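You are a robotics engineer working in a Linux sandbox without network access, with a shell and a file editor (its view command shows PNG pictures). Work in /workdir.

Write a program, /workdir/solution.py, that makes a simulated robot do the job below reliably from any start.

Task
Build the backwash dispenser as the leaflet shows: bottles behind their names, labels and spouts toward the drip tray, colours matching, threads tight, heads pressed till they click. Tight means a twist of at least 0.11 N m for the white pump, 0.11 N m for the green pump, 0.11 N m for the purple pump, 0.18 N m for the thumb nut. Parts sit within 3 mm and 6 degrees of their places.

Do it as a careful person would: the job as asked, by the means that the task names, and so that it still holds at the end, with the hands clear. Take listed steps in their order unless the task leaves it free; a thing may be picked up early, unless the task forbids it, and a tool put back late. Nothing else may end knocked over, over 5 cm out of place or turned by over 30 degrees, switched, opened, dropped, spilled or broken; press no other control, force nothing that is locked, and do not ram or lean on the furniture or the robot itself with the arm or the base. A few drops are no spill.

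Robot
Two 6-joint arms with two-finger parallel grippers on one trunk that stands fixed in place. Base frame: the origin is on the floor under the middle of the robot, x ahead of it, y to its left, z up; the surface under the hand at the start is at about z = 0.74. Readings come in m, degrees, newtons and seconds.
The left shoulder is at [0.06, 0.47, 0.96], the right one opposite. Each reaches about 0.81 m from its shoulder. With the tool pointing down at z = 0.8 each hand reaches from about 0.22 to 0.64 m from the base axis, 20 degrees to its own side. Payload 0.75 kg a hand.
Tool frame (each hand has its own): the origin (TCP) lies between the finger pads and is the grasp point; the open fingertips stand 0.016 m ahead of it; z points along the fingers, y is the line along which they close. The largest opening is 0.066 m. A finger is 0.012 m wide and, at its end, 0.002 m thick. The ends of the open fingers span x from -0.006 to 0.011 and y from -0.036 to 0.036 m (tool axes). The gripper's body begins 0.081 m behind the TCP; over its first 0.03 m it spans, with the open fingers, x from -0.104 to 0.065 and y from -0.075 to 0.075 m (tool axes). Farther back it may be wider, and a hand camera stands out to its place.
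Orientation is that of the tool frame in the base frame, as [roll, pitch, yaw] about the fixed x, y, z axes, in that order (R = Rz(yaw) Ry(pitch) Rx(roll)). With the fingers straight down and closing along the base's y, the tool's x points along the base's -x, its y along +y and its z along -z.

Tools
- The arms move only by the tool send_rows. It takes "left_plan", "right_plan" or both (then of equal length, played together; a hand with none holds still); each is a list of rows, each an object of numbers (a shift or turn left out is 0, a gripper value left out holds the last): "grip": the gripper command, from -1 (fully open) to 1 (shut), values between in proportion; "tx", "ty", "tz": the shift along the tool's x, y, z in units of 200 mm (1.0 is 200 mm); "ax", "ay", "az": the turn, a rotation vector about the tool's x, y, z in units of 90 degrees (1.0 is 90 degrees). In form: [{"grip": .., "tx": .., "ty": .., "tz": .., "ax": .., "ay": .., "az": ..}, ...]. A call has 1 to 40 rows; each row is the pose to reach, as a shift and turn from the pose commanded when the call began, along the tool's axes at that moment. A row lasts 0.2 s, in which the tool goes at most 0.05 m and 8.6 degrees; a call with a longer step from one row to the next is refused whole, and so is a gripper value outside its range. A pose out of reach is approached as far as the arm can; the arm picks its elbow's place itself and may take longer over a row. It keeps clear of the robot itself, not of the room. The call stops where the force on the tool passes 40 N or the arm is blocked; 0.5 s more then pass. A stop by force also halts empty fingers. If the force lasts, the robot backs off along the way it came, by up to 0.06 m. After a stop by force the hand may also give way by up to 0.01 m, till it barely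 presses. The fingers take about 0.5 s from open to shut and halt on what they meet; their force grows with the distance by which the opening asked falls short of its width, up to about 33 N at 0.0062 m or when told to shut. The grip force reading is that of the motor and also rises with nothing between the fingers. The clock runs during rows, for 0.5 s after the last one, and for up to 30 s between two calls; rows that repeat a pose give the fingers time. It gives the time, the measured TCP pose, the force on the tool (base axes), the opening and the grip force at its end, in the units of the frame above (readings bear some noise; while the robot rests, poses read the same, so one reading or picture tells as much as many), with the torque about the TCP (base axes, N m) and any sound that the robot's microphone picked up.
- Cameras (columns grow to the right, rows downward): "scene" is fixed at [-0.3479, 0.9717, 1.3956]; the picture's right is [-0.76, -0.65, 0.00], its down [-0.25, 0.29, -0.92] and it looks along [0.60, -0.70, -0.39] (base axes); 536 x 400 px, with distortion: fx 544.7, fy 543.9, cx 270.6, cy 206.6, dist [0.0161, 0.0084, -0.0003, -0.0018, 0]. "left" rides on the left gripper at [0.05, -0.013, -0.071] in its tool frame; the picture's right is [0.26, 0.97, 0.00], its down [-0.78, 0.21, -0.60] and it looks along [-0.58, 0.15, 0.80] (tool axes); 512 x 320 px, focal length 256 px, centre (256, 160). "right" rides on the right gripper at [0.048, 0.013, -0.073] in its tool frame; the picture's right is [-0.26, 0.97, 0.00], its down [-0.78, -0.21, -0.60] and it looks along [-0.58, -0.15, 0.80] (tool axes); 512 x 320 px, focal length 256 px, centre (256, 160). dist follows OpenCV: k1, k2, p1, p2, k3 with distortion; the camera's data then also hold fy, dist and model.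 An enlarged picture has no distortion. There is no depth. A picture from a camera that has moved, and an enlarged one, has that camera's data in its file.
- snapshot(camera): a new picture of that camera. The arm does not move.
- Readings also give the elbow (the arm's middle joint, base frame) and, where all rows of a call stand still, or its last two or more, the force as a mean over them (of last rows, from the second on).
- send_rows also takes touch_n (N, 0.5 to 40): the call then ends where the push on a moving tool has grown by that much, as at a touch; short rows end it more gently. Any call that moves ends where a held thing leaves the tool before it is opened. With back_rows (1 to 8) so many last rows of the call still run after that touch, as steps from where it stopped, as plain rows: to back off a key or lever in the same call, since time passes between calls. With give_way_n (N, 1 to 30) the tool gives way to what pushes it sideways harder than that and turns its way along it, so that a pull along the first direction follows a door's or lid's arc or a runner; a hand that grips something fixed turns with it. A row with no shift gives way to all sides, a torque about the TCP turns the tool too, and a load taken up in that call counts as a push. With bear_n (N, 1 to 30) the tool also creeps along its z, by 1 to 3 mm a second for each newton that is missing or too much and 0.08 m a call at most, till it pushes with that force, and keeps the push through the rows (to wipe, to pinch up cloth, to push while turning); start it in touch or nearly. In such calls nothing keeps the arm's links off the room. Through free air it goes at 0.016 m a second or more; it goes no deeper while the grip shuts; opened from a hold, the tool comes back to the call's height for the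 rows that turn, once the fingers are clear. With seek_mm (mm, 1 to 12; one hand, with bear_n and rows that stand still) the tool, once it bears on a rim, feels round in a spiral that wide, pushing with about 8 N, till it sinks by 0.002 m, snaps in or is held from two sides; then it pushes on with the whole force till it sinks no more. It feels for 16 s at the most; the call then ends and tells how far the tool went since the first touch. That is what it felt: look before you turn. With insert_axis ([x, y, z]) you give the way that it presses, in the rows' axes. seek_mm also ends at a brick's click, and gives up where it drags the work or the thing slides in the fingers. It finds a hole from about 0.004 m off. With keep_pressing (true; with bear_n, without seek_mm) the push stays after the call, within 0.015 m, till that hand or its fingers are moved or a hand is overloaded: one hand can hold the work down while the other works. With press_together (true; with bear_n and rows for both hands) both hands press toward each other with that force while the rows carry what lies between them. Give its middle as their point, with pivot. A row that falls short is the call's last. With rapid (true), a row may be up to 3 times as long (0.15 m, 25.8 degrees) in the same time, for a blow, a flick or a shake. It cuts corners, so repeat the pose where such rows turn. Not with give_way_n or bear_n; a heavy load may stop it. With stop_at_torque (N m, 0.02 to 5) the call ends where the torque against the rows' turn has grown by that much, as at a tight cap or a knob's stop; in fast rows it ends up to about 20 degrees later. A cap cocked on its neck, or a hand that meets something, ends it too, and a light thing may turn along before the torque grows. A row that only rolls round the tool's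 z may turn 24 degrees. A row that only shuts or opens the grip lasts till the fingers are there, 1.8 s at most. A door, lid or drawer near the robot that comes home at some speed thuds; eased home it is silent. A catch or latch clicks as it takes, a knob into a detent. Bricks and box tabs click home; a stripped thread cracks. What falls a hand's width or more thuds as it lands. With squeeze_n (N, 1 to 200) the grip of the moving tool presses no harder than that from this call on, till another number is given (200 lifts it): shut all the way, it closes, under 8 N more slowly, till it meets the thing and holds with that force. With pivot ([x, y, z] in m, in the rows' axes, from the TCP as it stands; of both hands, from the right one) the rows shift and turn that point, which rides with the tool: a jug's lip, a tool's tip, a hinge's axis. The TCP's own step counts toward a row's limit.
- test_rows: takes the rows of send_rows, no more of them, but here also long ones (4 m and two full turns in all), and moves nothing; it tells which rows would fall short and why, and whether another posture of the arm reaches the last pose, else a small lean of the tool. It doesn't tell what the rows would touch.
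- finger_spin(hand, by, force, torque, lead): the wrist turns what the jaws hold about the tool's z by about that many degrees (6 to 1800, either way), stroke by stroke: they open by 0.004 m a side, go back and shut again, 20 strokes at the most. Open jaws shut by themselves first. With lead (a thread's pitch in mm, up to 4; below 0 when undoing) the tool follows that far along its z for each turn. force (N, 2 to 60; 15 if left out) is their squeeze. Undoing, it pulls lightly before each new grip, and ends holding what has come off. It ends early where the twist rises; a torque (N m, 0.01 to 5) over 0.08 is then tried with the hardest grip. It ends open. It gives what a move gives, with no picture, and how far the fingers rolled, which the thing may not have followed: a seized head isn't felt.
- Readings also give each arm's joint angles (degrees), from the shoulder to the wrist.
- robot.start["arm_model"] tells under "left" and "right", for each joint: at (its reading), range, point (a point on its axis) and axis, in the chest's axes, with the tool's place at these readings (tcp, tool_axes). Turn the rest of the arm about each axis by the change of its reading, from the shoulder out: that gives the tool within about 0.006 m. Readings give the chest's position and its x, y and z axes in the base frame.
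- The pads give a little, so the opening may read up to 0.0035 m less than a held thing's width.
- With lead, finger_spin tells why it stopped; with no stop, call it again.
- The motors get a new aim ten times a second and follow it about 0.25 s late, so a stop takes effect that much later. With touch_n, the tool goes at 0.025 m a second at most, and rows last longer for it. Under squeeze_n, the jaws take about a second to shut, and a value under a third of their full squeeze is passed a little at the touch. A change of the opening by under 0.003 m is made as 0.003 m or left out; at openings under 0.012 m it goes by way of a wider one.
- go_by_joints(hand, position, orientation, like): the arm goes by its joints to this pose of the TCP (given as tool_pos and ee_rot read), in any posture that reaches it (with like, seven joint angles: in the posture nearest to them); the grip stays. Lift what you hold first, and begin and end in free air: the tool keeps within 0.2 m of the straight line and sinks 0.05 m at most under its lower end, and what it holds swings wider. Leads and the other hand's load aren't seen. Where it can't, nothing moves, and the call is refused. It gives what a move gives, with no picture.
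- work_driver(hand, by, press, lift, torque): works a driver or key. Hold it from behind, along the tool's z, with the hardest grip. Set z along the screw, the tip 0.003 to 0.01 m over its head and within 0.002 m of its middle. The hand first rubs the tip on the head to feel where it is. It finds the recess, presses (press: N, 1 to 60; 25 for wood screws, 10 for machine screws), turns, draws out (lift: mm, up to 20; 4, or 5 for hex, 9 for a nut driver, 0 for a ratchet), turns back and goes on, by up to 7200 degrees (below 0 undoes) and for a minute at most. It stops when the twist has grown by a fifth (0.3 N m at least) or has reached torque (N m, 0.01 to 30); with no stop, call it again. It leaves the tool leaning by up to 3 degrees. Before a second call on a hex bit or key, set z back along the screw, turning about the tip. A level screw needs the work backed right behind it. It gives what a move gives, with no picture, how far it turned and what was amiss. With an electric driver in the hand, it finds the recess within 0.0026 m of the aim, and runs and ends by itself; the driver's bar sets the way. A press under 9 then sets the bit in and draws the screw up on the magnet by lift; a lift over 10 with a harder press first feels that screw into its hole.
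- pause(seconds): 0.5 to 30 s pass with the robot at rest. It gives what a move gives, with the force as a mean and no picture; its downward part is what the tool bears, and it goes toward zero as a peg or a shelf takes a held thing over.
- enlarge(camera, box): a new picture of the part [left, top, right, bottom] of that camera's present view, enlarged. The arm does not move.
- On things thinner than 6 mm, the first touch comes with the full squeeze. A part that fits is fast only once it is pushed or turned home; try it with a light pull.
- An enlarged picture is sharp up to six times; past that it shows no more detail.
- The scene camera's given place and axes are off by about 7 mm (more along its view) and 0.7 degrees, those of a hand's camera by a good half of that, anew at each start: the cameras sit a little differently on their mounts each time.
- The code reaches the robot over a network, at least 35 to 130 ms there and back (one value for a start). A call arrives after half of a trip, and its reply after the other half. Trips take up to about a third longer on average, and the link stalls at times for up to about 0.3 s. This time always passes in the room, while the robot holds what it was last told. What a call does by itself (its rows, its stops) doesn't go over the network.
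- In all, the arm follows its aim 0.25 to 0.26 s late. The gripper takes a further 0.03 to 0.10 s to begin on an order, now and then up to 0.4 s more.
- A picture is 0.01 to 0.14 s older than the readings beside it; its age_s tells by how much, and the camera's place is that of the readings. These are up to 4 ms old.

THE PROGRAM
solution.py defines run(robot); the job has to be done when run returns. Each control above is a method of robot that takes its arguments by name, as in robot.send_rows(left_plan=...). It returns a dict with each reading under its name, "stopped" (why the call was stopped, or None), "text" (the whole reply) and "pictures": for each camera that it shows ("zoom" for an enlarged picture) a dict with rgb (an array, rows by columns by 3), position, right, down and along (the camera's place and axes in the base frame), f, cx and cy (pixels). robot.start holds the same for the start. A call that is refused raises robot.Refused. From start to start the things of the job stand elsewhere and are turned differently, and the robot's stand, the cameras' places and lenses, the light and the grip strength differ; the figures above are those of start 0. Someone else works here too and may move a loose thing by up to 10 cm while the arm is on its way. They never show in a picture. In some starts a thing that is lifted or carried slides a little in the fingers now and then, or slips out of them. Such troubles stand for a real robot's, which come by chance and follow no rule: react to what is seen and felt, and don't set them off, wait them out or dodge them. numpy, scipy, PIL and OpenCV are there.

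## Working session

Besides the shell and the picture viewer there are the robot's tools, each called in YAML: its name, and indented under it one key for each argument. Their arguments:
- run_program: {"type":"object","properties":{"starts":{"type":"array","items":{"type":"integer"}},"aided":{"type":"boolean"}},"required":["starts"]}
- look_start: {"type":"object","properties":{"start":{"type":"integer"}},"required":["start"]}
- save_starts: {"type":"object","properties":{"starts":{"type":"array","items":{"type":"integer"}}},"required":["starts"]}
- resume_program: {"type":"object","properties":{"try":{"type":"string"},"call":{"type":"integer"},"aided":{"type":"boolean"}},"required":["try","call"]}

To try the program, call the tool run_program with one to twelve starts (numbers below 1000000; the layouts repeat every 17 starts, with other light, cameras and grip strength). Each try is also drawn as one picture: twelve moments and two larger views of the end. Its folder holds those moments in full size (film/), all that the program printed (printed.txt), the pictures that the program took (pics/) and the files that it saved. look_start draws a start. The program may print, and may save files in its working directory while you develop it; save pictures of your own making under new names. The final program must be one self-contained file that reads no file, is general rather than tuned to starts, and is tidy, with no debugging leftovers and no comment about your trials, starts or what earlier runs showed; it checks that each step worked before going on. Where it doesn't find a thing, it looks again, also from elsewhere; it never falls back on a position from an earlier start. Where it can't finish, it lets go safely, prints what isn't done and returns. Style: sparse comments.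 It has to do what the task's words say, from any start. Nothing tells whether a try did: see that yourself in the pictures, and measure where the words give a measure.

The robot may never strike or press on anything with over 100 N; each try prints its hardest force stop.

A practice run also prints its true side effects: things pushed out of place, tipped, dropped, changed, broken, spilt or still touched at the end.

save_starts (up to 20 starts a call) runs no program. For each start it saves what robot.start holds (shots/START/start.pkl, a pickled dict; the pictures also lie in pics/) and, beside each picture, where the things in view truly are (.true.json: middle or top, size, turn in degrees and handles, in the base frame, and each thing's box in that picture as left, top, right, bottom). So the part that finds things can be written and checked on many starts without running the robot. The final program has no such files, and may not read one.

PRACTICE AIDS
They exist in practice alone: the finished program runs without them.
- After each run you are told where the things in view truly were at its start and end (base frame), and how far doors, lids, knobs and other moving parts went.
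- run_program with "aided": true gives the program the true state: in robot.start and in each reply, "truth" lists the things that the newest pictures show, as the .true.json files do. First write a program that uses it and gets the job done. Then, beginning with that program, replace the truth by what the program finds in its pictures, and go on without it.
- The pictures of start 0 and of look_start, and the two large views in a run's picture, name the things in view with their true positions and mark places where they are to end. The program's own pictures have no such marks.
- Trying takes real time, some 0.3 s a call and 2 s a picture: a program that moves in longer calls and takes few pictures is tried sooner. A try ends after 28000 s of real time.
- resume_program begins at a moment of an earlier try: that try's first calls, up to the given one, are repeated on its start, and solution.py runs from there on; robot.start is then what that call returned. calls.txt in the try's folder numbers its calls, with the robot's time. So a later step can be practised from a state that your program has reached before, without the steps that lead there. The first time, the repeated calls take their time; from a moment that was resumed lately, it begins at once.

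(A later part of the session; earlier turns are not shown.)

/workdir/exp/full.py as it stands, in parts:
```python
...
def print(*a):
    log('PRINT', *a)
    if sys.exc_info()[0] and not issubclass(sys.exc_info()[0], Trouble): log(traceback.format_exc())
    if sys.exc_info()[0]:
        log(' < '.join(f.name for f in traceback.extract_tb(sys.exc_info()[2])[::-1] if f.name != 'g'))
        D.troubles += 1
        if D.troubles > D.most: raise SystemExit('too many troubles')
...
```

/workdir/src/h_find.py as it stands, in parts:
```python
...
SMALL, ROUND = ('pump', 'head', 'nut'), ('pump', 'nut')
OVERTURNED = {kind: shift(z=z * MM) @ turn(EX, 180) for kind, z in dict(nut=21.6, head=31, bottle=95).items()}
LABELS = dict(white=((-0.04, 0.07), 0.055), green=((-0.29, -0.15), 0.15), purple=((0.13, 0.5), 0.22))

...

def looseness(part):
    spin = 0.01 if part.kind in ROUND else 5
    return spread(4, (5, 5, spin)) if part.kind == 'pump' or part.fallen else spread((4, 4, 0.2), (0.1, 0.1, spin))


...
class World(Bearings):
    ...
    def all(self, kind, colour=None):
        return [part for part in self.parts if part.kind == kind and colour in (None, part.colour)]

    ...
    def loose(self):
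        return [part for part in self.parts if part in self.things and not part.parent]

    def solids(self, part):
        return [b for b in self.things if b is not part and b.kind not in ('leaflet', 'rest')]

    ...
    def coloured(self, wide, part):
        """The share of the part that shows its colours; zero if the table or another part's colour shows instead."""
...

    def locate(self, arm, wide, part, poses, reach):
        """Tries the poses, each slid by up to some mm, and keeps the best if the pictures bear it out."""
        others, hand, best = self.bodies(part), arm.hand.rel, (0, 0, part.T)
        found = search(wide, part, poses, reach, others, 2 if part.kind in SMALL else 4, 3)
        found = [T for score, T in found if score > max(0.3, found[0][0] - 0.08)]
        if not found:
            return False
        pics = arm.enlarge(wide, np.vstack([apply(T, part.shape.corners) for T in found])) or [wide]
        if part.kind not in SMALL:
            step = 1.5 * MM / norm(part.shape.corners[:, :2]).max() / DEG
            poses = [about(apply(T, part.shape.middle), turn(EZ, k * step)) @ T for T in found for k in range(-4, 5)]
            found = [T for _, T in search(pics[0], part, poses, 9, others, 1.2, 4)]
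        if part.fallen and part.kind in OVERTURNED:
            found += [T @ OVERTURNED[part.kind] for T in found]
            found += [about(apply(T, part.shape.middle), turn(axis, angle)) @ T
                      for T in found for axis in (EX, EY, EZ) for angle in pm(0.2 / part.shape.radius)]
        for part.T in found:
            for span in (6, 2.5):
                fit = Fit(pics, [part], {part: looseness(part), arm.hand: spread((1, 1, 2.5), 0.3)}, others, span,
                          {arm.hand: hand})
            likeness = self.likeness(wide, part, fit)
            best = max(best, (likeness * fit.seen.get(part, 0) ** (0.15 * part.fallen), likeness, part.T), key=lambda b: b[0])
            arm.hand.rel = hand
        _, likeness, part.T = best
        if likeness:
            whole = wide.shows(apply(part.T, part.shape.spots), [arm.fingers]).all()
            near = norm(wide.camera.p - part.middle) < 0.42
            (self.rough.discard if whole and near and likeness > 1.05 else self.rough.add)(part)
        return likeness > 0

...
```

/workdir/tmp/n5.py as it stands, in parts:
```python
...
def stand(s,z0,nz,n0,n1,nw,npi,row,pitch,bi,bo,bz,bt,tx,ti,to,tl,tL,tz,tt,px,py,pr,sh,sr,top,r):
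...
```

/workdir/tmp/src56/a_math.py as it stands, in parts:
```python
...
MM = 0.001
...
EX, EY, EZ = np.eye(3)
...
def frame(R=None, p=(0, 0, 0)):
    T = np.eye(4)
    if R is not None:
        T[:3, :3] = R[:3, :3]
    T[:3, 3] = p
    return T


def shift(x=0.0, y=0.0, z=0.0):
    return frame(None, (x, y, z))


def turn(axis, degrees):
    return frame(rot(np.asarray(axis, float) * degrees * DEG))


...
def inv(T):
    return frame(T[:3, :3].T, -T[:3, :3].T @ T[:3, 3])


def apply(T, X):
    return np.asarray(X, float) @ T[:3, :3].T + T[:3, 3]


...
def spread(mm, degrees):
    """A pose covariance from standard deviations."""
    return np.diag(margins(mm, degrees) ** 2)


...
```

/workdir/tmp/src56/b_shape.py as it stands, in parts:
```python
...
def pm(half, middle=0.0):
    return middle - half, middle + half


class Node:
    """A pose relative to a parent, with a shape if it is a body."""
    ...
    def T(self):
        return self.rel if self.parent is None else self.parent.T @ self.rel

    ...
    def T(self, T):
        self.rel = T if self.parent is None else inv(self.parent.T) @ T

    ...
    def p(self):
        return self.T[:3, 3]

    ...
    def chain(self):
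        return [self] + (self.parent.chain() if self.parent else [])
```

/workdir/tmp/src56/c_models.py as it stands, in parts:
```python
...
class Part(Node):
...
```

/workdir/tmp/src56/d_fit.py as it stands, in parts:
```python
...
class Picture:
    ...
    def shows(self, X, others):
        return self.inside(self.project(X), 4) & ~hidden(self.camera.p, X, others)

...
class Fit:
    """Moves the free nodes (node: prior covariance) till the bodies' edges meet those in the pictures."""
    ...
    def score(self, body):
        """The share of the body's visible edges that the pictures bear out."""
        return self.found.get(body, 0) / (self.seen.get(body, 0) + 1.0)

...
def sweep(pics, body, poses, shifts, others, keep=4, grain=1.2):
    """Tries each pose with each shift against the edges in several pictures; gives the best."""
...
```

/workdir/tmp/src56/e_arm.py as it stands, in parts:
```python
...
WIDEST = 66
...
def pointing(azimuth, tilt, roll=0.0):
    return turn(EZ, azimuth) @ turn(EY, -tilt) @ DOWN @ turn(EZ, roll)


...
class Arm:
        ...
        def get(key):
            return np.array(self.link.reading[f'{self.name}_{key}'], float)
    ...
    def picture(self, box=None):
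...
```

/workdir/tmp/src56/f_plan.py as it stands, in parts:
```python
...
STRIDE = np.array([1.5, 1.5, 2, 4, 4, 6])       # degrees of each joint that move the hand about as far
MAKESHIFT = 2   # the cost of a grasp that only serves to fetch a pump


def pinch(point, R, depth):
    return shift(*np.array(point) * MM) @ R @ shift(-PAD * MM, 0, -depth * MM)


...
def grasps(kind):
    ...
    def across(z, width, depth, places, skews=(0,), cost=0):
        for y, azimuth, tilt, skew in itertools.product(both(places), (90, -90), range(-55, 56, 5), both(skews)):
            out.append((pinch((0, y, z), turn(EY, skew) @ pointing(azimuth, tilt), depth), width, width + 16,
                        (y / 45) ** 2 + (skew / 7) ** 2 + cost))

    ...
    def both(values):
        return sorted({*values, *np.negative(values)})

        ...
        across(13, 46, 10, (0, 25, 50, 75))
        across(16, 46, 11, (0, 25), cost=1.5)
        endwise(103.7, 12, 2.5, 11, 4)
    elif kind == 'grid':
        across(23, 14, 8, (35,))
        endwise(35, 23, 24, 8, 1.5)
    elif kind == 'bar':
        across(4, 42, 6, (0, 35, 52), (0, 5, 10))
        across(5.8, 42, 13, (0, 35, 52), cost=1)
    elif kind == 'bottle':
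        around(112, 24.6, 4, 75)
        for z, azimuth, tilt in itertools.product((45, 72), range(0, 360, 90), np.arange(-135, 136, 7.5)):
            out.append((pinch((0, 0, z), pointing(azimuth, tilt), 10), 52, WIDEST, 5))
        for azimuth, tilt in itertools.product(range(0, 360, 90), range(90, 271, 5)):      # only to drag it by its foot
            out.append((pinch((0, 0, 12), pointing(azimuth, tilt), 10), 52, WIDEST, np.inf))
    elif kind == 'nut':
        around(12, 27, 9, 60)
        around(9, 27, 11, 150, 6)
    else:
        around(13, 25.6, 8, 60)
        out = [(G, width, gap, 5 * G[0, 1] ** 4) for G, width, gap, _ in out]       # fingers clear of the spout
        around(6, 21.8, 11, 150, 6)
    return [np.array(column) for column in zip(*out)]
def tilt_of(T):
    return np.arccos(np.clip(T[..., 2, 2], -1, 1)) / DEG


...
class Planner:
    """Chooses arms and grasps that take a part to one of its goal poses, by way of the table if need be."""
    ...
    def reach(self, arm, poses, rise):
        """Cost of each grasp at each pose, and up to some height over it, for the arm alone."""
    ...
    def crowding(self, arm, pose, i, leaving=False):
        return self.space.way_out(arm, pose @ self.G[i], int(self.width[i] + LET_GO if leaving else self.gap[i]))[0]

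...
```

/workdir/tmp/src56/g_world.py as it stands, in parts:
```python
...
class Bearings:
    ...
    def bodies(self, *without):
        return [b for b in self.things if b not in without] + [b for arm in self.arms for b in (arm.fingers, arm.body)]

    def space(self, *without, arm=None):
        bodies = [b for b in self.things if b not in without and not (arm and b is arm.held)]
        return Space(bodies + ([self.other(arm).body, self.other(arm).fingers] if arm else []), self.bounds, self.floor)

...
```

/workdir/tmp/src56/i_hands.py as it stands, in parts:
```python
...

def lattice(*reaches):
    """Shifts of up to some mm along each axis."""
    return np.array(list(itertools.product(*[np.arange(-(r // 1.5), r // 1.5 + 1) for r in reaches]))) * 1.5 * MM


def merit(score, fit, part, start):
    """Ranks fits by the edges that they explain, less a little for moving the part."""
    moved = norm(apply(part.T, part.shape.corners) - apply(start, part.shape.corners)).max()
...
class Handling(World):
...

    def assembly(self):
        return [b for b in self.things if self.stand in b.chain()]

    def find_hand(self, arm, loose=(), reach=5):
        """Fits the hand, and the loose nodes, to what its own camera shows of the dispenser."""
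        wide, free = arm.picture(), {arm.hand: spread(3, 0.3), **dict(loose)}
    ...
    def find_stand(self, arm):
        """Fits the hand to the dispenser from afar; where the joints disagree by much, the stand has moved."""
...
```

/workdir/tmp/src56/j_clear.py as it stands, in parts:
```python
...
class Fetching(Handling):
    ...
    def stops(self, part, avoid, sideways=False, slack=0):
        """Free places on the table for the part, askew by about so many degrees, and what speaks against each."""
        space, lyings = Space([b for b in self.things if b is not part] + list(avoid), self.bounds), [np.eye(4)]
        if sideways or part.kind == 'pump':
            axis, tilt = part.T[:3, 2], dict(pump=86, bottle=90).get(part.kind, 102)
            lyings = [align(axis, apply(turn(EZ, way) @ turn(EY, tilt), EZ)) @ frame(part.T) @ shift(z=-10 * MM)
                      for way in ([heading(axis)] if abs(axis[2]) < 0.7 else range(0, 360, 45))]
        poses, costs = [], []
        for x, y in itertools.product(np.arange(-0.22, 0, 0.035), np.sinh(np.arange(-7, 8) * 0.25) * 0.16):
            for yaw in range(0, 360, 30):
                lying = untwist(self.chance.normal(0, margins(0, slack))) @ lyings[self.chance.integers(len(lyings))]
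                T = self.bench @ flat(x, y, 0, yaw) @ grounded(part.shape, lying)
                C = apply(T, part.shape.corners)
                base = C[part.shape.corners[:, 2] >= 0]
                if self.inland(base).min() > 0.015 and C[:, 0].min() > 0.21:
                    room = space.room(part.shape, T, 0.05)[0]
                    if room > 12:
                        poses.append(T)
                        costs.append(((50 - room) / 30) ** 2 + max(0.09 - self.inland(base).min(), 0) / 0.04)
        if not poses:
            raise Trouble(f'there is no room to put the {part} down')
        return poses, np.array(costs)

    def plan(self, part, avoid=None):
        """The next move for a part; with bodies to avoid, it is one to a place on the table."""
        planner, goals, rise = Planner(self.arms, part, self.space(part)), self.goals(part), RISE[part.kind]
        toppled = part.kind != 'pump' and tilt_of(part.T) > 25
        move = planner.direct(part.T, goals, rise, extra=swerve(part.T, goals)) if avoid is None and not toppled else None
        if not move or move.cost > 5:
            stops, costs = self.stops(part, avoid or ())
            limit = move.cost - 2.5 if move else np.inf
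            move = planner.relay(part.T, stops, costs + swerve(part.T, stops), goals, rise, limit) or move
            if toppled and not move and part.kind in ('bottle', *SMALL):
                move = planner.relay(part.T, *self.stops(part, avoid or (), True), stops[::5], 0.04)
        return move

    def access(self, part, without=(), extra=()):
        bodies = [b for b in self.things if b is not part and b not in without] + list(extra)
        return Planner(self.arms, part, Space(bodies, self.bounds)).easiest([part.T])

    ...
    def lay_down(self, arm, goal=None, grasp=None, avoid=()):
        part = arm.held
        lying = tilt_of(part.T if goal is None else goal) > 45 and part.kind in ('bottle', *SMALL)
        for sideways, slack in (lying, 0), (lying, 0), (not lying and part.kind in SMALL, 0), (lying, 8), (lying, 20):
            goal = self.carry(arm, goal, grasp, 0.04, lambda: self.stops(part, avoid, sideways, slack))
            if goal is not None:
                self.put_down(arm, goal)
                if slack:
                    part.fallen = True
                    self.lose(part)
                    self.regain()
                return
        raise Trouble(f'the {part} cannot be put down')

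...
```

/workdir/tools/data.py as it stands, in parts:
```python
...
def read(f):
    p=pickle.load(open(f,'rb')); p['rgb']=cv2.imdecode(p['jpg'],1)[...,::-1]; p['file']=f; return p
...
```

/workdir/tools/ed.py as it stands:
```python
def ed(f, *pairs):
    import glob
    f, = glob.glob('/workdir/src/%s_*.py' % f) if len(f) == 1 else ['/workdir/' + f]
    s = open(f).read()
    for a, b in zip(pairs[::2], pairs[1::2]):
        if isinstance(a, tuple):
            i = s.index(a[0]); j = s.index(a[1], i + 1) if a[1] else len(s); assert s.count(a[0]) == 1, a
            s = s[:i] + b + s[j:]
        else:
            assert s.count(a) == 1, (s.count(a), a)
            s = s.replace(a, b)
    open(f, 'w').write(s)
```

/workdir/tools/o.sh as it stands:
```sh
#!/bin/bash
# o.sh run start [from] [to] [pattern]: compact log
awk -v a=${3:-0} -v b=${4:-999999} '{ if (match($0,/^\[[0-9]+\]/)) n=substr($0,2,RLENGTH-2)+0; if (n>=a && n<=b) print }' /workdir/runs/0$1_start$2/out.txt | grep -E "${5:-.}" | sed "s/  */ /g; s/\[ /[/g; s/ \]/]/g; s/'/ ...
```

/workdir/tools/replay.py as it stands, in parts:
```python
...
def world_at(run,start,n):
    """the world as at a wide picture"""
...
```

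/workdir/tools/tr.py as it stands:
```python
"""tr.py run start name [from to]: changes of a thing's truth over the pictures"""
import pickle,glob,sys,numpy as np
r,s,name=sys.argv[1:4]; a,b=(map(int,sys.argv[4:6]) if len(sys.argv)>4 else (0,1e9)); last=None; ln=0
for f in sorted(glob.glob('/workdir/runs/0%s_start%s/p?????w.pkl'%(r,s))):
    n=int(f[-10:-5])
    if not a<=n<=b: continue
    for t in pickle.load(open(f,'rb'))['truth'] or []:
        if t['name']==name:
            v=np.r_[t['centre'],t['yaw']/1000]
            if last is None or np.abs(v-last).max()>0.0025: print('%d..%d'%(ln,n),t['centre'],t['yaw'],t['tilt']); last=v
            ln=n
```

run_program:
  starts: [183,184,185,186,187,188,189,190]
  aided: true

```text
start 183: the program ran to its end; ended at 630 s after 472 calls; force stops 0; side effects: none; picture: runs/045_start183/film.png
truly, at the start (base frame, m): shampoo refill bottle middle [0.453, 0.391, 0.802], turned 158.0 degrees; conditioner refill bottle middle [0.353, 0.499, 0.802], turned 16.0 degrees; toner refill bottle middle [0.452, 0.268, 0.802], turned -102.0 degrees; locking bar middle [0.562, 0.413, 0.758], turned -88.0 degrees; drip tray middle [0.355, 0.003, 0.749], turned -83.0 degrees; drip grid middle [0.343, 0.267, 0.755], turned 68.0 degrees; white pump middle [0.62, -0.375, 0.752], turned -100.0 degrees; white pump head middle [0.502, -0.228, 0.749], turned -105.0 degrees; green pump middle [0.335, -0.095, 0.76], turned 162.0 degrees; green pump head middle [0.536, -0.413, 0.749], turned 167.0 degrees; purple pump middle [0.411, -0.102, 0.755], turned -18.0 degrees; purple pump head middle [0.488, -0.165, 0.749], turned -80.0 degrees; thumb nut middle [0.378, -0.237, 0.748], turned -46.0 degrees; thumb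 nut middle [0.7, -0.139, 0.748], turned -100.0 degrees; dispenser stand middle [0.536, 0.069, 0.804], turned -87.0 degrees; pump holder middle [0.6, -0.254, 0.796], turned -79.0 degrees
truly, at the end (base frame, m): shampoo refill bottle middle [0.57, 0.141, 0.814], turned -87.0 degrees; conditioner refill bottle middle [0.572, 0.07, 0.814], turned -87.0 degrees; toner refill bottle middle [0.575, 0.001, 0.814], turned -87.0 degrees; locking bar middle [0.572, 0.07, 0.852], turned -88.0 degrees; drip tray middle [0.512, 0.068, 0.761], turned -87.0 degrees; drip grid middle [0.512, 0.068, 0.771], turned 92.0 degrees; white pump middle [0.62, -0.375, 0.752], turned -100.0 degrees; white pump head middle [0.502, -0.228, 0.749], turned -105.0 degrees; green pump middle [0.467, -0.351, 0.752], turned 50.0 degrees; green pump head middle [0.536, -0.413, 0.749], turned 167.0 degrees; purple pump middle [0.411, -0.102, 0.755], turned -18.0 degrees; purple pump head middle [0.488, -0.165, 0.749], turned -80.0 degrees; thumb nut middle [0.378, -0.237, 0.748], turned -46.0 degrees; thumb nut middle [0.7, -0.139, 0.748], turned -100.0 degrees

start 184: the program ran to its end; ended at 793 s after 515 calls; force stops 0; side effects: none; picture: runs/045_start184/film.png
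truly, at the start (base frame, m): shampoo refill bottle middle [0.449, 0.366, 0.802], turned -69.0 degrees; conditioner refill bottle middle [0.437, 0.468, 0.802], turned -97.0 degrees; toner refill bottle middle [0.479, 0.244, 0.802], turned -99.0 degrees; locking bar middle [0.584, 0.379, 0.758], turned -74.0 degrees; drip tray middle [0.419, -0.142, 0.749], turned -102.0 degrees; drip grid middle [0.34, 0.192, 0.755], turned 118.0 degrees; white pump middle [0.477, -0.366, 0.755], turned 39.0 degrees; white pump head middle [0.543, -0.268, 0.749], turned 44.0 degrees; green pump middle [0.53, -0.455, 0.755], turned -132.0 degrees; green pump head middle [0.577, -0.374, 0.749], turned -94.0 degrees; purple pump middle [0.62, -0.455, 0.755], turned -164.0 degrees; purple pump head middle [0.533, -0.174, 0.749], turned 117.0 degrees; thumb nut middle [0.392, -0.392, 0.748], turned 132.0 degrees; thumb nut middle [0.731, -0.295, 0.748], turned 17.0 degrees; pump holder middle [0.652, -0.276, 0.796], turned -84.0 degrees; dispenser stand middle [0.565, 0.016, 0.804], turned -84.0 degrees
truly, at the end (base frame, m): shampoo refill bottle middle [0.552, 0.093, 0.814], turned -79.0 degrees; conditioner refill bottle middle [0.567, 0.024, 0.814], turned -78.0 degrees; toner refill bottle middle [0.581, -0.044, 0.814], turned -78.0 degrees; locking bar middle [0.568, 0.024, 0.852], turned -78.0 degrees; drip tray middle [0.507, 0.012, 0.761], turned -78.0 degrees; drip grid middle [0.508, 0.012, 0.771], turned -79.0 degrees; white pump middle [0.477, -0.366, 0.755], turned 39.0 degrees; white pump head middle [0.543, -0.268, 0.749], turned 44.0 degrees; green pump middle [0.53, -0.455, 0.755], turned -132.0 degrees; green pump head middle [0.577, -0.374, 0.749], turned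 -94.0 degrees; purple pump middle [0.62, -0.455, 0.755], turned -164.0 degrees; purple pump head middle [0.533, -0.174, 0.749], turned 117.0 degrees; thumb nut middle [0.392, -0.392, 0.748], turned 132.0 degrees; thumb nut middle [0.731, -0.295, 0.748], turned 17.0 degrees

start 185: the program ran to its end; ended at 702 s after 486 calls; force stops 0; side effects: none; picture: runs/045_start185/film.png
truly, at the start (base frame, m): shampoo refill bottle middle [0.579, 0.346, 0.802], turned -178.0 degrees; conditioner refill bottle middle [0.429, 0.374, 0.802], turned -92.0 degrees; toner refill bottle middle [0.556, 0.233, 0.802], turned -98.0 degrees; locking bar middle [0.664, 0.34, 0.758], turned -95.0 degrees; drip tray middle [0.354, -0.126, 0.749], turned 65.0 degrees; drip grid middle [0.354, 0.179, 0.755], turned -116.0 degrees; white pump middle [0.248, -0.345, 0.755], turned 91.0 degrees; white pump head middle [0.433, -0.292, 0.749], turned -64.0 degrees; green pump middle [0.67, -0.33, 0.755], turned -8.0 degrees; green pump head middle [0.422, -0.379, 0.749], turned -82.0 degrees; purple pump middle [0.379, -0.171, 0.767], turned -146.0 degrees; purple pump head middle [0.467, -0.201, 0.749], turned 103.0 degrees; thumb nut middle [0.513, -0.461, 0.748], turned -4.0 degrees; thumb nut middle [0.651, -0.29, 0.748], turned -179.0 degrees; pump holder middle [0.556, -0.315, 0.796], turned -86.0 degrees; dispenser stand middle [0.525, 0.007, 0.804], turned -95.0 degrees
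truly, at the end (base frame, m): shampoo refill bottle middle [0.521, 0.089, 0.814], turned -81.0 degrees; conditioner refill bottle middle [0.532, 0.02, 0.814], turned -82.0 degrees; toner refill bottle middle [0.541, -0.05, 0.814], turned -82.0 degrees; locking bar middle [0.531, 0.019, 0.852], turned -82.0 degrees; drip tray middle [0.47, 0.012, 0.761], turned -82.0 degrees; drip grid middle [0.47, 0.013, 0.771], turned -81.0 degrees; white pump middle [0.248, -0.345, 0.755], turned 91.0 degrees; white pump head middle [0.433, -0.292, 0.749], turned -64.0 degrees; green pump middle [0.67, -0.33, 0.755], turned -8.0 degrees; green pump head middle [0.422, -0.379, 0.749], turned -82.0 degrees; purple pump middle [0.361, -0.456, 0.752], turned -122.0 degrees; purple pump head middle [0.467, -0.201, 0.749], turned 103.0 degrees; thumb nut middle [0.513, -0.461, 0.748], turned -4.0 degrees; thumb nut middle [0.651, -0.29, 0.748], turned -179.0 degrees; pump holder middle [0.556, -0.315, 0.796], turned -86.0 degrees

start 186: the program ran to its end; ended at 1869 s after 1023 calls; force stops 0; side effects: none; picture: runs/045_start186/film.png
truly, at the start (base frame, m): shampoo refill bottle middle [0.347, 0.208, 0.802], turned -76.0 degrees; conditioner refill bottle middle [0.438, 0.409, 0.802], turned 89.0 degrees; toner refill bottle middle [0.446, 0.221, 0.802], turned 128.0 degrees; locking bar middle [0.582, 0.355, 0.758], turned -91.0 degrees; drip tray middle [0.341, -0.14, 0.749], turned -101.0 degrees; drip grid middle [0.362, 0.411, 0.755], turned -94.0 degrees; white pump middle [0.354, -0.334, 0.752], turned -7.0 degrees; white pump head middle [0.51, -0.348, 0.749], turned -125.0 degrees; green pump middle [0.688, -0.222, 0.752], turned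 -71.0 degrees; green pump head middle [0.561, -0.465, 0.749], turned -68.0 degrees; purple pump middle [0.468, -0.465, 0.753], turned -4.0 degrees; purple pump head middle [0.475, -0.265, 0.749], turned -65.0 degrees; thumb nut middle [0.396, 0.03, 0.748], turned -4.0 degrees; thumb nut middle [0.375, -0.494, 0.748], turned -66.0 degrees; dispenser stand middle [0.523, 0.013, 0.804], turned -90.0 degrees; pump holder middle [0.601, -0.302, 0.796], turned -92.0 degrees
truly, at the end (base frame, m): shampoo refill bottle middle [0.56, 0.083, 0.814], turned -90.0 degrees; conditioner refill bottle middle [0.56, 0.013, 0.814], turned -90.0 degrees; toner refill bottle middle [0.56, -0.057, 0.814], turned -90.0 degrees; locking bar middle [0.515, 0.037, 0.78], turned -90.0 degrees; drip tray middle [0.497, 0.014, 0.761], turned -90.0 degrees; drip grid middle [0.496, 0.014, 0.771], turned -90.0 degrees; white pump middle [0.354, -0.334, 0.752], turned -7.0 degrees; white pump head middle [0.51, -0.348, 0.749], turned -125.0 degrees; green pump middle [0.688, -0.222, 0.752], turned -71.0 degrees; green pump head middle [0.561, -0.465, 0.749], turned -68.0 degrees; purple pump middle [0.468, -0.465, 0.753], turned -4.0 degrees; purple pump head middle [0.475, -0.265, 0.749], turned -65.0 degrees; thumb nut middle [0.396, 0.03, 0.748], turned -4.0 degrees; thumb nut middle [0.375, -0.494, 0.748], turned -66.0 degrees; pump holder middle [0.601, -0.302, 0.796], turned -92.0 degrees; dispenser stand middle [0.523, 0.013, 0.804], turned -90.0 degrees
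SystemExit: too many troubles

start 187: the program ran to its end; ended at 862 s after 562 calls; force stops 0; side effects: none; picture: runs/045_start187/film.png
truly, at the start (base frame, m): shampoo refill bottle middle [0.527, 0.346, 0.802], turned -87.0 degrees; conditioner refill bottle middle [0.449, 0.448, 0.802], turned 71.0 degrees; toner refill bottle middle [0.583, 0.26, 0.802], turned -82.0 degrees; locking bar middle [0.669, 0.354, 0.758], turned -84.0 degrees; drip tray middle [0.426, -0.145, 0.749], turned -87.0 degrees; drip grid middle [0.395, 0.218, 0.755], turned -103.0 degrees; white pump middle [0.452, -0.434, 0.755], turned 64.0 degrees; white pump head middle [0.572, -0.353, 0.749], turned -44.0 degrees; green pump middle [0.472, -0.069, 0.759], turned 120.0 degrees; green pump head middle [0.665, -0.503, 0.749], turned -13.0 degrees; purple pump middle [0.394, -0.481, 0.755], turned 49.0 degrees; purple pump head middle [0.556, -0.277, 0.749], turned -96.0 degrees; thumb nut middle [0.386, -0.377, 0.748], turned -159.0 degrees; thumb nut middle [0.442, -0.318, 0.748], turned -112.0 degrees; pump holder middle [0.664, -0.303, 0.796], turned -87.0 degrees; dispenser stand middle [0.593, -0.007, 0.804], turned -87.0 degrees
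truly, at the end (base frame, m): shampoo refill bottle middle [0.575, 0.078, 0.814], turned -74.0 degrees; conditioner refill bottle middle [0.596, 0.01, 0.814], turned -74.0 degrees; toner refill bottle middle [0.615, -0.058, 0.814], turned -74.0 degrees; locking bar middle [0.596, 0.01, 0.852], turned -73.0 degrees; drip tray middle [0.538, -0.008, 0.761], turned -74.0 degrees; drip grid middle [0.537, -0.008, 0.771], turned -74.0 degrees; white pump middle [0.452, -0.434, 0.755], turned 64.0 degrees; white pump head middle [0.572, -0.353, 0.749], turned -44.0 degrees; green pump middle [0.541, -0.491, 0.752], turned 158.0 degrees; green pump head middle [0.665, -0.503, 0.749], turned -13.0 degrees; purple pump middle [0.394, -0.481, 0.755], turned 49.0 degrees; purple pump head middle [0.556, -0.277, 0.749], turned -96.0 degrees; thumb nut middle [0.386, -0.377, 0.748], turned -159.0 degrees; thumb nut middle [0.442, -0.318, 0.748], turned -112.0 degrees

start 188: the program ran to its end; ended at 708 s after 468 calls; force stops 0; side effects: none; picture: runs/045_start188/film.png
truly, at the start (base frame, m): shampoo refill bottle middle [0.517, 0.447, 0.802], turned -103.0 degrees; conditioner refill bottle middle [0.425, 0.418, 0.802], turned -135.0 degrees; toner refill bottle middle [0.468, 0.329, 0.802], turned -51.0 degrees; locking bar middle [0.606, 0.432, 0.758], turned -86.0 degrees; drip tray middle [0.444, -0.038, 0.749], turned -86.0 degrees; drip grid middle [0.394, 0.212, 0.755], turned -84.0 degrees; white pump middle [0.421, -0.257, 0.752], turned -41.0 degrees; white pump head middle [0.587, -0.234, 0.749], turned -75.0 degrees; green pump middle [0.442, 0.061, 0.761], turned -6.0 degrees; green pump head middle [0.568, -0.397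, 0.749], turned 81.0 degrees; purple pump middle [0.742, -0.227, 0.759], turned -81.0 degrees; purple pump head middle [0.596, -0.179, 0.749], turned -99.0 degrees; thumb nut middle [0.469, -0.178, 0.748], turned 158.0 degrees; thumb nut middle [0.47, -0.368, 0.748], turned -144.0 degrees; dispenser stand middle [0.588, 0.102, 0.804], turned -88.0 degrees; pump holder middle [0.702, -0.184, 0.796], turned -86.0 degrees
truly, at the end (base frame, m): shampoo refill bottle middle [0.577, 0.174, 0.814], turned -82.0 degrees; conditioner refill bottle middle [0.587, 0.105, 0.814], turned -82.0 degrees; toner refill bottle middle [0.598, 0.037, 0.814], turned -82.0 degrees; locking bar middle [0.705, 0.242, 0.744], turned -81.0 degrees; drip tray middle [0.527, 0.097, 0.761], turned -82.0 degrees; drip grid middle [0.527, 0.098, 0.771], turned -82.0 degrees; white pump middle [0.421, -0.258, 0.752], turned -41.0 degrees; white pump head middle [0.587, -0.234, 0.749], turned -75.0 degrees; green pump middle [0.44, 0.57, 0.752], turned -19.0 degrees; green pump head middle [0.568, -0.397, 0.749], turned 81.0 degrees; purple pump middle [0.742, -0.227, 0.759], turned -81.0 degrees; purple pump head middle [0.596, -0.179, 0.749], turned -99.0 degrees; thumb nut middle [0.469, -0.178, 0.748], turned 158.0 degrees; thumb nut middle [0.47, -0.368, 0.748], turned -144.0 degrees; bar rest middle [0.606, 0.432, 0.747], turned -86.0 degrees; dispenser stand middle [0.552, 0.1, 0.804], turned -82.0 degrees
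SystemExit: too many troubles

start 189: the program ran to its end; ended at 686 s after 463 calls; force stops 0; side effects: none; picture: runs/045_start189/film.png
truly, at the start (base frame, m): shampoo refill bottle middle [0.517, 0.334, 0.802], turned -85.0 degrees; conditioner refill bottle middle [0.525, 0.501, 0.802], turned -10.0 degrees; toner refill bottle middle [0.532, 0.232, 0.802], turned -130.0 degrees; locking bar middle [0.648, 0.342, 0.758], turned -93.0 degrees; drip tray middle [0.433, -0.097, 0.749], turned 82.0 degrees; drip grid middle [0.371, 0.336, 0.755], turned 88.0 degrees; white pump middle [0.41, -0.349, 0.752], turned 175.0 degrees; white pump head middle [0.497, -0.28, 0.749], turned -78.0 degrees; green pump middle [0.383, -0.25, 0.752], turned 148.0 degrees; green pump head middle [0.495, -0.416, 0.749], turned 27.0 degrees; purple pump middle [0.645, -0.273, 0.756], turned -93.0 degrees; purple pump head middle [0.533, -0.194, 0.749], turned 54.0 degrees; thumb nut middle [0.358, -0.361, 0.748], turned 86.0 degrees; thumb nut middle [0.345, -0.423, 0.748], turned 5.0 degrees; dispenser stand middle [0.574, 0.021, 0.804], turned -93.0 degrees; pump holder middle [0.613, -0.282, 0.796], turned -93.0 degrees
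truly, at the end (base frame, m): shampoo refill bottle middle [0.565, 0.103, 0.814], turned -79.0 degrees; conditioner refill bottle middle [0.578, 0.034, 0.814], turned -79.0 degrees; toner refill bottle middle [0.59, -0.035, 0.814], turned -80.0 degrees; locking bar middle [0.577, 0.033, 0.852], turned -79.0 degrees; drip tray middle [0.518, 0.022, 0.761], turned 101.0 degrees; drip grid middle [0.519, 0.022, 0.771], turned 101.0 degrees; white pump middle [0.41, -0.349, 0.752], turned 175.0 degrees; white pump head middle [0.497, -0.28, 0.749], turned -78.0 degrees; green pump middle [0.383, -0.25, 0.752], turned 148.0 degrees; green pump head middle [0.495, -0.416, 0.749], turned 27.0 degrees; purple pump middle [0.645, -0.273, 0.756], turned -93.0 degrees; purple pump head middle [0.533, -0.194, 0.749], turned 54.0 degrees; thumb nut middle [0.358, -0.361, 0.748], turned 86.0 degrees; thumb nut middle [0.345, -0.423, 0.748], turned 5.0 degrees

start 190: the program ran to its end; ended at 960 s after 693 calls; force stops 0; side effects: none; picture: runs/045_start190/film.png
truly, at the start (base frame, m): shampoo refill bottle middle [0.472, 0.312, 0.802], turned -81.0 degrees; conditioner refill bottle middle [0.392, 0.343, 0.802], turned 121.0 degrees; toner refill bottle middle [0.409, 0.141, 0.802], turned -81.0 degrees; locking bar middle [0.576, 0.283, 0.758], turned -97.0 degrees; drip tray middle [0.391, -0.148, 0.749], turned -92.0 degrees; drip grid middle [0.285, -0.088, 0.755], turned 85.0 degrees; white pump middle [0.601, -0.5, 0.752], turned 1.0 degrees; white pump head middle [0.342, -0.295, 0.749], turned -98.0 degrees; green pump middle [0.339, -0.456, 0.752], turned -64.0 degrees; green pump head middle [0.465, -0.398, 0.749], turned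 -89.0 degrees; purple pump middle [0.276, -0.436, 0.755], turned 69.0 degrees; purple pump head middle [0.459, -0.288, 0.749], turned 60.0 degrees; thumb nut middle [0.269, -0.384, 0.748], turned -100.0 degrees; thumb nut middle [0.528, -0.492, 0.748], turned 112.0 degrees; pump holder middle [0.57, -0.333, 0.796], turned -93.0 degrees; dispenser stand middle [0.529, -0.031, 0.804], turned -93.0 degrees
truly, at the end (base frame, m): shampoo refill bottle middle [0.568, 0.038, 0.814], turned -93.0 degrees; conditioner refill bottle middle [0.565, -0.033, 0.814], turned -94.0 degrees; toner refill bottle middle [0.562, -0.102, 0.814], turned -93.0 degrees; locking bar middle [0.564, -0.033, 0.852], turned -93.0 degrees; drip tray middle [0.505, -0.029, 0.761], turned -93.0 degrees; drip grid middle [0.505, -0.03, 0.771], turned 87.0 degrees; white pump middle [0.601, -0.5, 0.752], turned 1.0 degrees; white pump head middle [0.342, -0.295, 0.749], turned -98.0 degrees; green pump middle [0.339, -0.456, 0.752], turned -64.0 degrees; green pump head middle [0.465, -0.398, 0.749], turned -89.0 degrees; purple pump middle [0.276, -0.436, 0.755], turned 69.0 degrees; purple pump head middle [0.459, -0.288, 0.749], turned 60.0 degrees; thumb nut middle [0.269, -0.384, 0.748], turned -100.0 degrees; thumb nut middle [0.528, -0.492, 0.748], turned 112.0 degrees; pump holder middle [0.57, -0.333, 0.796], turned -93.0 degrees
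```

```bash
cd /workdir; for s in 183 184 185 186 187 188 189 190; do echo == $s; W=170 tools/o.sh 45 $s 0 9999 "PRINT|Error|examine|left the tool" | head -9;  python tools/tr.py 45 $s 'locking bar' 400 2000 | head -8 | tr '\n' ';'; echo; done
```

```text
== 183
[356] PRINT DROP bar [496.9 118.8 892.5] yaw 2.3 tilt 1.2 [571.8 71.7 848.] yaw 2.5 tilt 0.0
[358] PRINT Trouble: the bar slipped out.
[369] examine (True, purple bottle)
[378] examine (True, green bottle)
[387] examine (True, white bottle)
[403] PRINT Trouble: the bar is out of reach.
0..402 [0.441, 0.132, 0.751] -87.0 19;410..417 [0.441, 0.132, 0.793] -88.0 19;417..419 [0.439, 0.4, 0.784] -87.0 1;419..426 [0.443, 0.404, 0.744] -87.0 0;428..432 [0.441, 0.404, 0.793] -87.0 0;432..434 [0.571, 0.072, 0.89] -87.0 1;442..459 [0.572, 0.07, 0.853] -88.0 1;
== 184
[411] PRINT DROP bar [604.7 211.8 944.7] yaw 13.4 tilt 2.3 [566.4 28. 848.] yaw 11.8 tilt 0.0
[413] PRINT Trouble: the bar slipped out.
[424] examine (True, purple bottle)
[433] examine (True, green bottle)
[442] examine (True, white bottle)
0..401 [0.584, 0.379, 0.758] -74.0 0;406..410 [0.581, 0.378, 0.802] -75.0 1;410..418 [0.59, 0.206, 0.757] -80.0 3;460..466 [0.587, 0.206, 0.801] -80.0 2;466..468 [0.564, 0.023, 0.896] -79.0 1;472..475 [0.568, 0.026, 0.889] -78.0 1;476..502 [0.568, 0.024, 0.852] -78.0 0;
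== 185
[393] PRINT DROP bar [567. 226.8 936.5] yaw 179.8 tilt 2.1 [532.8 20.7 848.] yaw 8.2 tilt 0.0
[395] PRINT Trouble: the bar slipped out.
[406] examine (True, purple bottle)
[415] examine (True, green bottle)
[424] examine (True, white bottle)
0..441 [0.595, 0.232, 0.783] -87.0 179;441..443 [0.527, 0.024, 0.896] -82.0 179;447..450 [0.532, 0.02, 0.889] -82.0 179;451..473 [0.531, 0.019, 0.852] -82.0 179;
== 186
[355] PRINT DROP bar [551.1 25.3 894.1] yaw -179.8 tilt 0.8 [560.7 14. 848.] yaw 0.7 tilt 0.0
[357] PRINT Trouble: the bar slipped out.
[368] examine (True, purple bottle)
[377] examine (True, green bottle)
[386] examine (True, white bottle)
[509] PRINT Trouble: cannot find: [bar].
[639] PRINT Trouble: cannot find: [bar].
[768] PRINT Trouble: cannot find: [bar].
[896] PRINT Trouble: cannot find: [bar].
0..400 [0.515, 0.037, 0.78] -90.0 136;
== 187
[466] PRINT DROP bar [582.7 111.2 935.1] yaw 14.6 tilt 3.7 [592.9 10.9 848.] yaw 16.7 tilt 0.0
[468] PRINT Trouble: the bar slipped out.
[479] examine (True, purple bottle)
[488] examine (True, green bottle)
[497] examine (True, white bottle)
0..401 [0.669, 0.354, 0.758] -84.0 0;461..465 [0.667, 0.354, 0.799] -84.0 1;465..473 [0.651, 0.113, 0.744] -70.0 180;513..520 [0.646, 0.114, 0.78] -70.0 179;520..522 [0.593, 0.012, 0.899] -74.0 179;526..529 [0.596, 0.009, 0.889] -74.0 180;530..549 [0.595, 0.01, 0.853] -74.0 179;
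== 188
[420] PRINT DROP bar [589.6 234. 938.3] yaw 6.3 tilt 2.5 [587.9 102.4 848.] yaw 8.5 tilt 0.0
[422] PRINT Trouble: the bar slipped out.
[433] examine (True, purple bottle)
[442] examine (True, green bottle)
[451] examine (True, white bottle)
[457] PRINT Trouble: the bar is out of reach.
[460] PRINT Trouble: the bar is out of reach.
[462] PRINT Trouble: the bar is out of reach.
[465] PRINT Trouble: the bar is out of reach.
0..401 [0.606, 0.432, 0.758] -86.0 0;415..419 [0.603, 0.432, 0.801] -87.0 1;419..427 [0.705, 0.242, 0.744] -81.0 0;
== 189
[387] PRINT DROP bar [595.6 282.9 929.6] yaw 178.8 tilt 1.4 [571.2 36.9 848.] yaw 10.7 tilt 0.0
[389] PRINT Trouble: the bar slipped out.
[400] examine (True, green bottle)
[409] examine (True, white bottle)
0..403 [0.596, 0.277, 0.755] -97.0 4;419..423 [0.617, 0.299, 0.801] -96.0 4;423..425 [0.576, 0.036, 0.898] -80.0 1;429..432 [0.579, 0.033, 0.89] -79.0 0;433..450 [0.577, 0.034, 0.852] -79.0 1;
== 190
[387] PRINT DROP bar [558.7 -30.4 896.7] yaw 177.3 tilt 1.0 [562.9 -31.5 848.] yaw -2.5 tilt 0.0
[389] PRINT Trouble: the bar slipped out.
[405] examine (False, purple bottle)
[417] examine (True, green bottle)
[431] examine (False, white bottle)
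[458] examine (False, purple bottle)
0..402 [0.425, -0.022, 0.752] -78.0 172;637..641 [0.421, -0.022, 0.795] -77.0 172;641..643 [0.569, -0.036, 0.894] -93.0 176;647..650 [0.567, -0.032, 0.884] -93.0 179;651..680 [0.564, -0.033, 0.852] -93.0 179;
```

```bash
cd /workdir && cat > tmp/m63.py <<'E'
__name__='x'; exec(open('/workdir/tmp/m48.py').read()); import time
for run,start,n0,n1 in ((44,176,390,480),(45,186,358,470),(45,183,358,403),(45,188,422,455)):
  d='/workdir/runs/0%d_start%d/'%(run,start); out=[]
  for f in sorted(glob.glob(d+'p0*w.pkl')):
    n=int(f[-10:-5])
    if not n0<n<n1: continue
    w,arm=world_at(run,start,n); wide=arm.picture()
    w.things=[b for b in w.things if b.kind!='bar']
    b=Part('bar',w.stand.T@shift(-7*MM,0,40*MM)@turn(EY,44)@shift(z=-.004)); b.fallen=True
    v=wide.shows(apply(b.T,b.shape.edges[::4,:3]),w.bodies(b)).mean()
    if v<.4 or not w.find_stand(arm): continue
    res=[]
    for b.T in sweep([wide],b,[b.T],apply(frame(w.stand.T),lattice(2,90,2)),w.bodies(b),3):
        fit=Fit([wide],[b],{b:spread(1,1)},w.bodies(b),2.5); res.append((fit.score(b),fit.seen.get(b,0),tuple((apply(inv(w.stand.T),b.middle)*1000).round().astype(int).tolist()),w.coloured(wide,b)))
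    out.append('%d v%.1f %.2f/%.0f %s c%.1f'%(n,v,*max(res)))
  print(start,' | '.join(out))
E
OMP_NUM_THREADS=1 timeout 500 python tmp/m63.py 2>&1 | cut -c1-1500
```

```text
176 395 v0.5 0.93/55 (-7, -29, 41) c0.0 | 399 v0.9 0.93/96 (-7, -30, 41) c0.0 | 408 v0.6 0.92/37 (-6, -28, 40) c0.0 | 412 v0.9 0.92/90 (-7, -30, 40) c0.0 | 415 v0.5 0.88/23 (-7, -27, 41) c0.0 | 423 v0.8 0.78/102 (-8, -29, 41) c0.0 | 427 v0.9 0.73/40 (-7, -37, 38) c0.1 | 430 v0.6 0.85/40 (-7, -27, 40) c0.0 | 433 v0.9 0.93/24 (-7, -29, 40) c0.6 | 459 v0.7 0.84/54 (-8, -28, 39) c0.6 | 477 v0.7 0.80/51 (-8, -33, 40) c0.5
186 362 v0.7 0.93/66 (-7, 23, 39) c0.0 | 363 v0.7 0.92/66 (-7, 23, 39) c0.0 | 365 v0.9 0.93/62 (-8, 27, 38) c0.2 | 366 v0.8 0.91/64 (-7, 22, 41) c0.2 | 367 v0.7 0.93/66 (-7, 23, 39) c0.0 | 371 v0.5 0.82/60 (-8, 23, 42) c0.0 | 372 v0.5 0.83/58 (-8, 24, 42) c0.0 | 374 v0.8 0.84/81 (-8, 24, 39) c0.5 | 375 v0.8 0.87/81 (-8, 25, 38) c0.5 | 376 v0.5 0.82/52 (-6, 23, 39) c0.0 | 380 v0.6 0.87/66 (-7, 24, 39) c0.0 | 381 v0.6 0.88/67 (-7, 24, 40) c0.0 | 383 v0.7 0.77/84 (-8, 23, 41) c0.0 | 384 v0.7 0.79/78 (-7, 23, 40) c0.0 | 385 v0.6 0.87/66 (-7, 24, 40) c0.0 | 392 v0.6 0.89/77 (-8, 24, 38) c0.6 | 394 v0.9 0.93/103 (-7, 24, 40) c0.4 | 396 v0.5 0.85/59 (-7, 24, 40) c0.7 | 400 v0.6 0.84/91 (-8, 8, 42) c0.5 | 403 v0.9 0.88/109 (-7, 24, 39) c0.4 | 408 v0.7 0.89/71 (-8, 22, 38) c0.0 | 412 v0.9 0.67/54 (-9, 30, 42) c0.1 | 415 v0.4 0.90/36 (-7, 23, 40) c0.0 | 418 v0.8 0.70/47 (-8, 33, 42) c0.5 | 427 v0.8 0.88/30 (-7, 17, 38) c0.0 | 433 v0.8 0.96/27 (-8, 20, 42) c0.0 | 441 v0.7 0.93/80 (-7, 24, 41) c0.5
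183 363 v0.6 0.62/53 (-9, 53, 42) c0.0 | 364 v0.6 0.62/47 (-8, 51, 42) c0.0 | 366 v0.9 0.56/94 (-9, 28, 43) c0.0 | 367 v0.9 0.56/109 (-9, -11, 42) c0.0 | 368 v0.6 0.66/49 (-9, 51, 42) c0.0 | 372 v0.5 0.72/35 (-5, -58, 39) c0.0 | 373 v0.5 0.68/35 (-5, -56, 40) c0.0 | 375 v0.9 0.55/87 (-5, -13, 41) c0.0 | 376 v0.9 0.55/104 (-10, -12, 42) c0.0 | 377 v0.5 0.61/42 (-9, -55, 39) c0.0 | 381 v0.5 0.70/59 (-8, 2, 42) c0.1 | 382 v0.5 0.69/45 (-9, -35, 42) c0.3 | 384 v0.9 0.54/108 (-9, -6, 42) c0.0 | 385 v0.9 0.53/88 (-9, 31, 41) c0.0 | 386 v0.5 0.72/59 (-9, 3, 42) c0.1 | 399 v0.9 0.64/80 (-7, 47, 38) c0.0 | 402 v0.4 0.61/34 (-5, -37, 40) c0.0
188 427 v0.5 0.60/38 (-9, 60, 38) c0.0 | 428 v0.5 0.67/42 (-9, 55, 38) c0.0 | 430 v0.9 0.47/68 (-5, 20, 39) c0.0 | 431 v0.9 0.48/68 (-5, 21, 40) c0.0 | 432 v0.5 0.68/40 (-9, 56, 38) c0.0 | 439 v0.9 0.51/80 (-5, 31, 40) c0.0 | 440 v0.9 0.48/87 (-5, -79, 38) c0.0 | 445 v0.4 0.55/62 (-9, 2, 42) c0.1 | 446 v0.4 0.53/60 (-9, 3, 42) c0.1 | 448 v0.9 0.56/89 (-5, -5, 38) c0.0 | 449 v0.9 0.53/89 (-5, -5, 38) c0.0 | 450 v0.4 0.62/57 (-5, 4, 37) c0.2
```

```bash
cd /workdir && cat > tmp/ed58.py <<'E'
from ed import ed
ed('h', """    def locate(self, arm, wide, part, poses, reach):
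        \"\"\"Tries the poses, each slid by up to some mm, and keeps the best if the pictures bear it out.\"\"\"
""", """    def in_gutter(self, arm, wide, bar):
        \"\"\"Whether the bar has fallen between the grid's handles and the bottles, whose colours it mirrors there.\"\"\"
        probe, others, found = Node(self.stand.T @ GUTTER, None, bar.shape), self.bodies(bar), []
        for span in (6, 3):
            Fit([wide], self.assembly(), {arm.hand: spread(3, 0.3)}, others, span)
        for probe.T in sweep([wide], probe, [probe.T], apply(frame(probe.T), lattice(2, 120, 2)), others, 3):
            fit = Fit([wide], [probe], {probe: spread(1, 1)}, others, 2.5)
            found.append((fit.score(probe) * (fit.seen.get(probe, 0) > 45), probe.T))
        score, T = max(found, key=lambda f: f[0])
        if score > 0.8:
            bar.T = T
        return score > 0.8

    def locate(self, arm, wide, part, poses, reach):
        \"\"\"Tries the poses, each slid by up to some mm, and keeps the best if the pictures bear it out.\"\"\"
        if part.kind == 'bar' and part.fallen and self.in_gutter(arm, wide, part):
            return True
""", """LABELS = dict(white""", """GUTTER = shift(-7 * MM, 0, 40 * MM) @ turn(EY, 44) @ shift(z=-4 * MM)
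LABELS = dict(white""", """    def solids(self, part):
""", """    def assembly(self):
        return [b for b in self.things if self.stand in b.chain()]

    def solids(self, part):
""", """def looseness(part):
""", """def lattice(*reaches):
    \"\"\"Shifts of up to some mm along each axis.\"\"\"
    return np.array(list(itertools.product(*[np.arange(-(r // 1.5), r // 1.5 + 1) for r in reaches]))) * 1.5 * MM


def looseness(part):
""")
ed('i', """    def assembly(self):
        return [b for b in self.things if self.stand in b.chain()]

""", "", """def lattice(*reaches):
    \"\"\"Shifts of up to some mm along each axis.\"\"\"
    return np.array(list(itertools.product(*[np.arange(-(r // 1.5), r // 1.5 + 1) for r in reaches]))) * 1.5 * MM


""", "")
ed('f', """        across(5.8, 42, 13, (0, 35, 52), cost=1)
""", """        across(5.8, 42, 13, (0, 35, 52), cost=1)
        across(5.8, 42, 13, (95, 130), cost=DRAG_ONLY)
        for y, side, aside, roll in itertools.product(both((25, 35, 45)), pm(1), range(-40, 41, 10), pm(90)):
            out.append((pinch((12 * side, y, 4), pointing(aside, -90 * side, roll), 7), 8, 24, 8))
""", """10), 52, WIDEST, np.inf))""", """10), 52, WIDEST, DRAG_ONLY))""", """:      # only to drag it by its foot""", ":",
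"""MAKESHIFT = 2   # the cost of a grasp that only serves to fetch a pump
""", """MAKESHIFT, DRAG_ONLY = 2, np.inf        # the costs of grasps that only serve to fetch a pump, or to drag a thing
""")
ed('j', """dict(pump=86, bottle=90)""", """dict(pump=86, bottle=90, bar=50)""",
"""part.kind in ('bottle', *SMALL):
                move = planner.relay""", """part.kind not in ('tray', 'grid'):
                move = planner.relay""",
"""> 45 and part.kind in ('bottle', *SMALL)
""", """> 40 and part.kind not in ('tray', 'grid')
""")
E
PYTHONPATH=tools python tmp/ed58.py; cat > tmp/m64.py <<'E'
__name__='x'; exec(open('/workdir/tmp/m48.py').read()); import time
def sh(m,p): return m and '%s cost %.1f %s grasp %s lean %.0f/%.0f goal %s tilt %.0f'%(m.arm,m.cost,'relay' if m.then else 'direct',(m.grasp[:3,3]*1000).round(),180-tilt_of(p.T@m.grasp),180-tilt_of(m.goal@m.grasp),(m.goal[:3,3]*1000).round(),tilt_of(m.goal))
for run,start,n in ((44,176,399),(45,186,394)):
    w,arm=world_at(run,start,n); w.rough=set(); b=Part('bar',w.stand.T); b.fallen=True; w.parts.append(b)
    print(w.in_gutter(arm,arm.picture(),b),(b.middle*1000).round()); w.things.append(b)
    P=Planner(w.arms,b,w.space(b)); e=P.cost==8; print(e.sum(),[np.sort(P.reach(a,[b.T],.04)[0][e])[:3] for a in w.arms])
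    print(w.access(b,w.loose())[0]); t=time.time(); print(sh(w.plan(b),b),time.time()-t)
w,arm=world_at(45,188,459); b,=w.all('bar'); print((b.middle*1000).round(),tilt_of(b.T)); P=Planner(w.arms,b,w.space(b))
for a in w.arms:
    r=P.reach(a,[b.T],0)[0]
    for i in np.argsort(r)[:40:5]: print(a,r[i].round(1),P.cost[i],(P.G[i][:3,3]*1000).round(),P.crowding(a,b.T,i))
    r[P.cost>20]=np.inf
    for i in np.argsort(r)[:12:3]: print(' ',a,r[i].round(1),P.cost[i],(P.G[i][:3,3]*1000).round(),P.crowding(a,b.T,i))
E
OMP_NUM_THREADS=1 timeout 500 python tmp/m64.py 2>&1 | cut -c1-250
```

```text
True [481. -65. 781.]
204 [array([inf, inf, inf]), array([inf, inf, inf])]
inf
None 4.378850698471069
True [517.  37. 780.]
204 [array([inf, inf, inf]), array([inf, inf, inf])]
inf
None 4.759824275970459
[706. 240. 745.] 0.6125546481949387
left inf 1.8455127236079614 [ -0. -45.   6.] inf
left inf 1.3353086419753084 [  0. -46.   7.] inf
left inf 1.3353086419753084 [  0. -46.   7.] inf
left inf 1.3353086419753084 [  0. -46.   8.] inf
left inf 1.3353086419753084 [  0. -47.   8.] inf
left inf 1.3353086419753084 [  0. -47.   9.] inf
left inf 1.3353086419753084 [  0. -48.   9.] inf
left inf 1.3353086419753084 [  0. -48.  10.] inf
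  left inf 1.8455127236079614 [ -0. -45.   6.] inf
  left inf 3.3761249685059207 [ -1. -46.   7.] inf
  left inf 1.8455127236079614 [  0. -46.   7.] inf
  left inf 1.8455127236079614 [ -0. -46.   7.] inf
right inf 1.8455127236079614 [ -0. -45.   6.] inf
right inf 1.3353086419753084 [  0. -46.   7.] inf
right inf 1.3353086419753084 [  0. -46.   7.] inf
right inf 1.3353086419753084 [  0. -46.   8.] inf
right inf 1.3353086419753084 [  0. -47.   8.] inf
right inf 1.3353086419753084 [  0. -47.   9.] inf
right inf 1.3353086419753084 [  0. -48.   9.] inf
right inf 1.3353086419753084 [  0. -48.  10.] inf
  right inf 1.8455127236079614 [ -0. -45.   6.] inf
  right inf 3.3761249685059207 [ -1. -46.   7.] inf
  right inf 1.8455127236079614 [  0. -46.   7.] inf
  right inf 1.8455127236079614 [ -0. -46.   7.] inf
```

```bash
cd /workdir && cat > tmp/ed59.py <<'E'
from ed import ed
ed('f', """        across(5.8, 42, 13, (95, 130), cost=DRAG_ONLY)
""", "", """10), 52, WIDEST, DRAG_ONLY))""", """10), 52, WIDEST, np.inf))""", "range(90, 271, 5)):", "range(90, 271, 5)):      # only to drag it by its foot",
"""MAKESHIFT, DRAG_ONLY = 2, np.inf        # the costs of grasps that only serve to fetch a pump, or to drag a thing
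""", """MAKESHIFT = 2   # the cost of a grasp that only serves to fetch a pump
""", "< 0.65) &", "< 0.75) &")
E
PYTHONPATH=tools python tmp/ed59.py; sed -i '/^w,arm=world_at(45,188/,$d' tmp/m64.py; OMP_NUM_THREADS=1 timeout 500 python tmp/m64.py 2>&1 | cut -c1-250
```

```text
True [481. -65. 781.]
204 [array([4.97, 4.97, 5.06]), array([4.93, 4.93, 4.93])]
13.04373776802495
left cost 21.2 relay grasp [-20.  24.   4.] lean 49/61 goal [441. 220. 849.] tilt 50 5.856480121612549
True [517.  37. 780.]
204 [array([4.89, 4.89, 4.89]), array([4.92, 4.92, 4.93])]
13.480895527557628
right cost 21.7 relay grasp [-20. -23.   4.] lean 46/66 goal [ 454. -175.  848.] tilt 50 5.964356422424316
```

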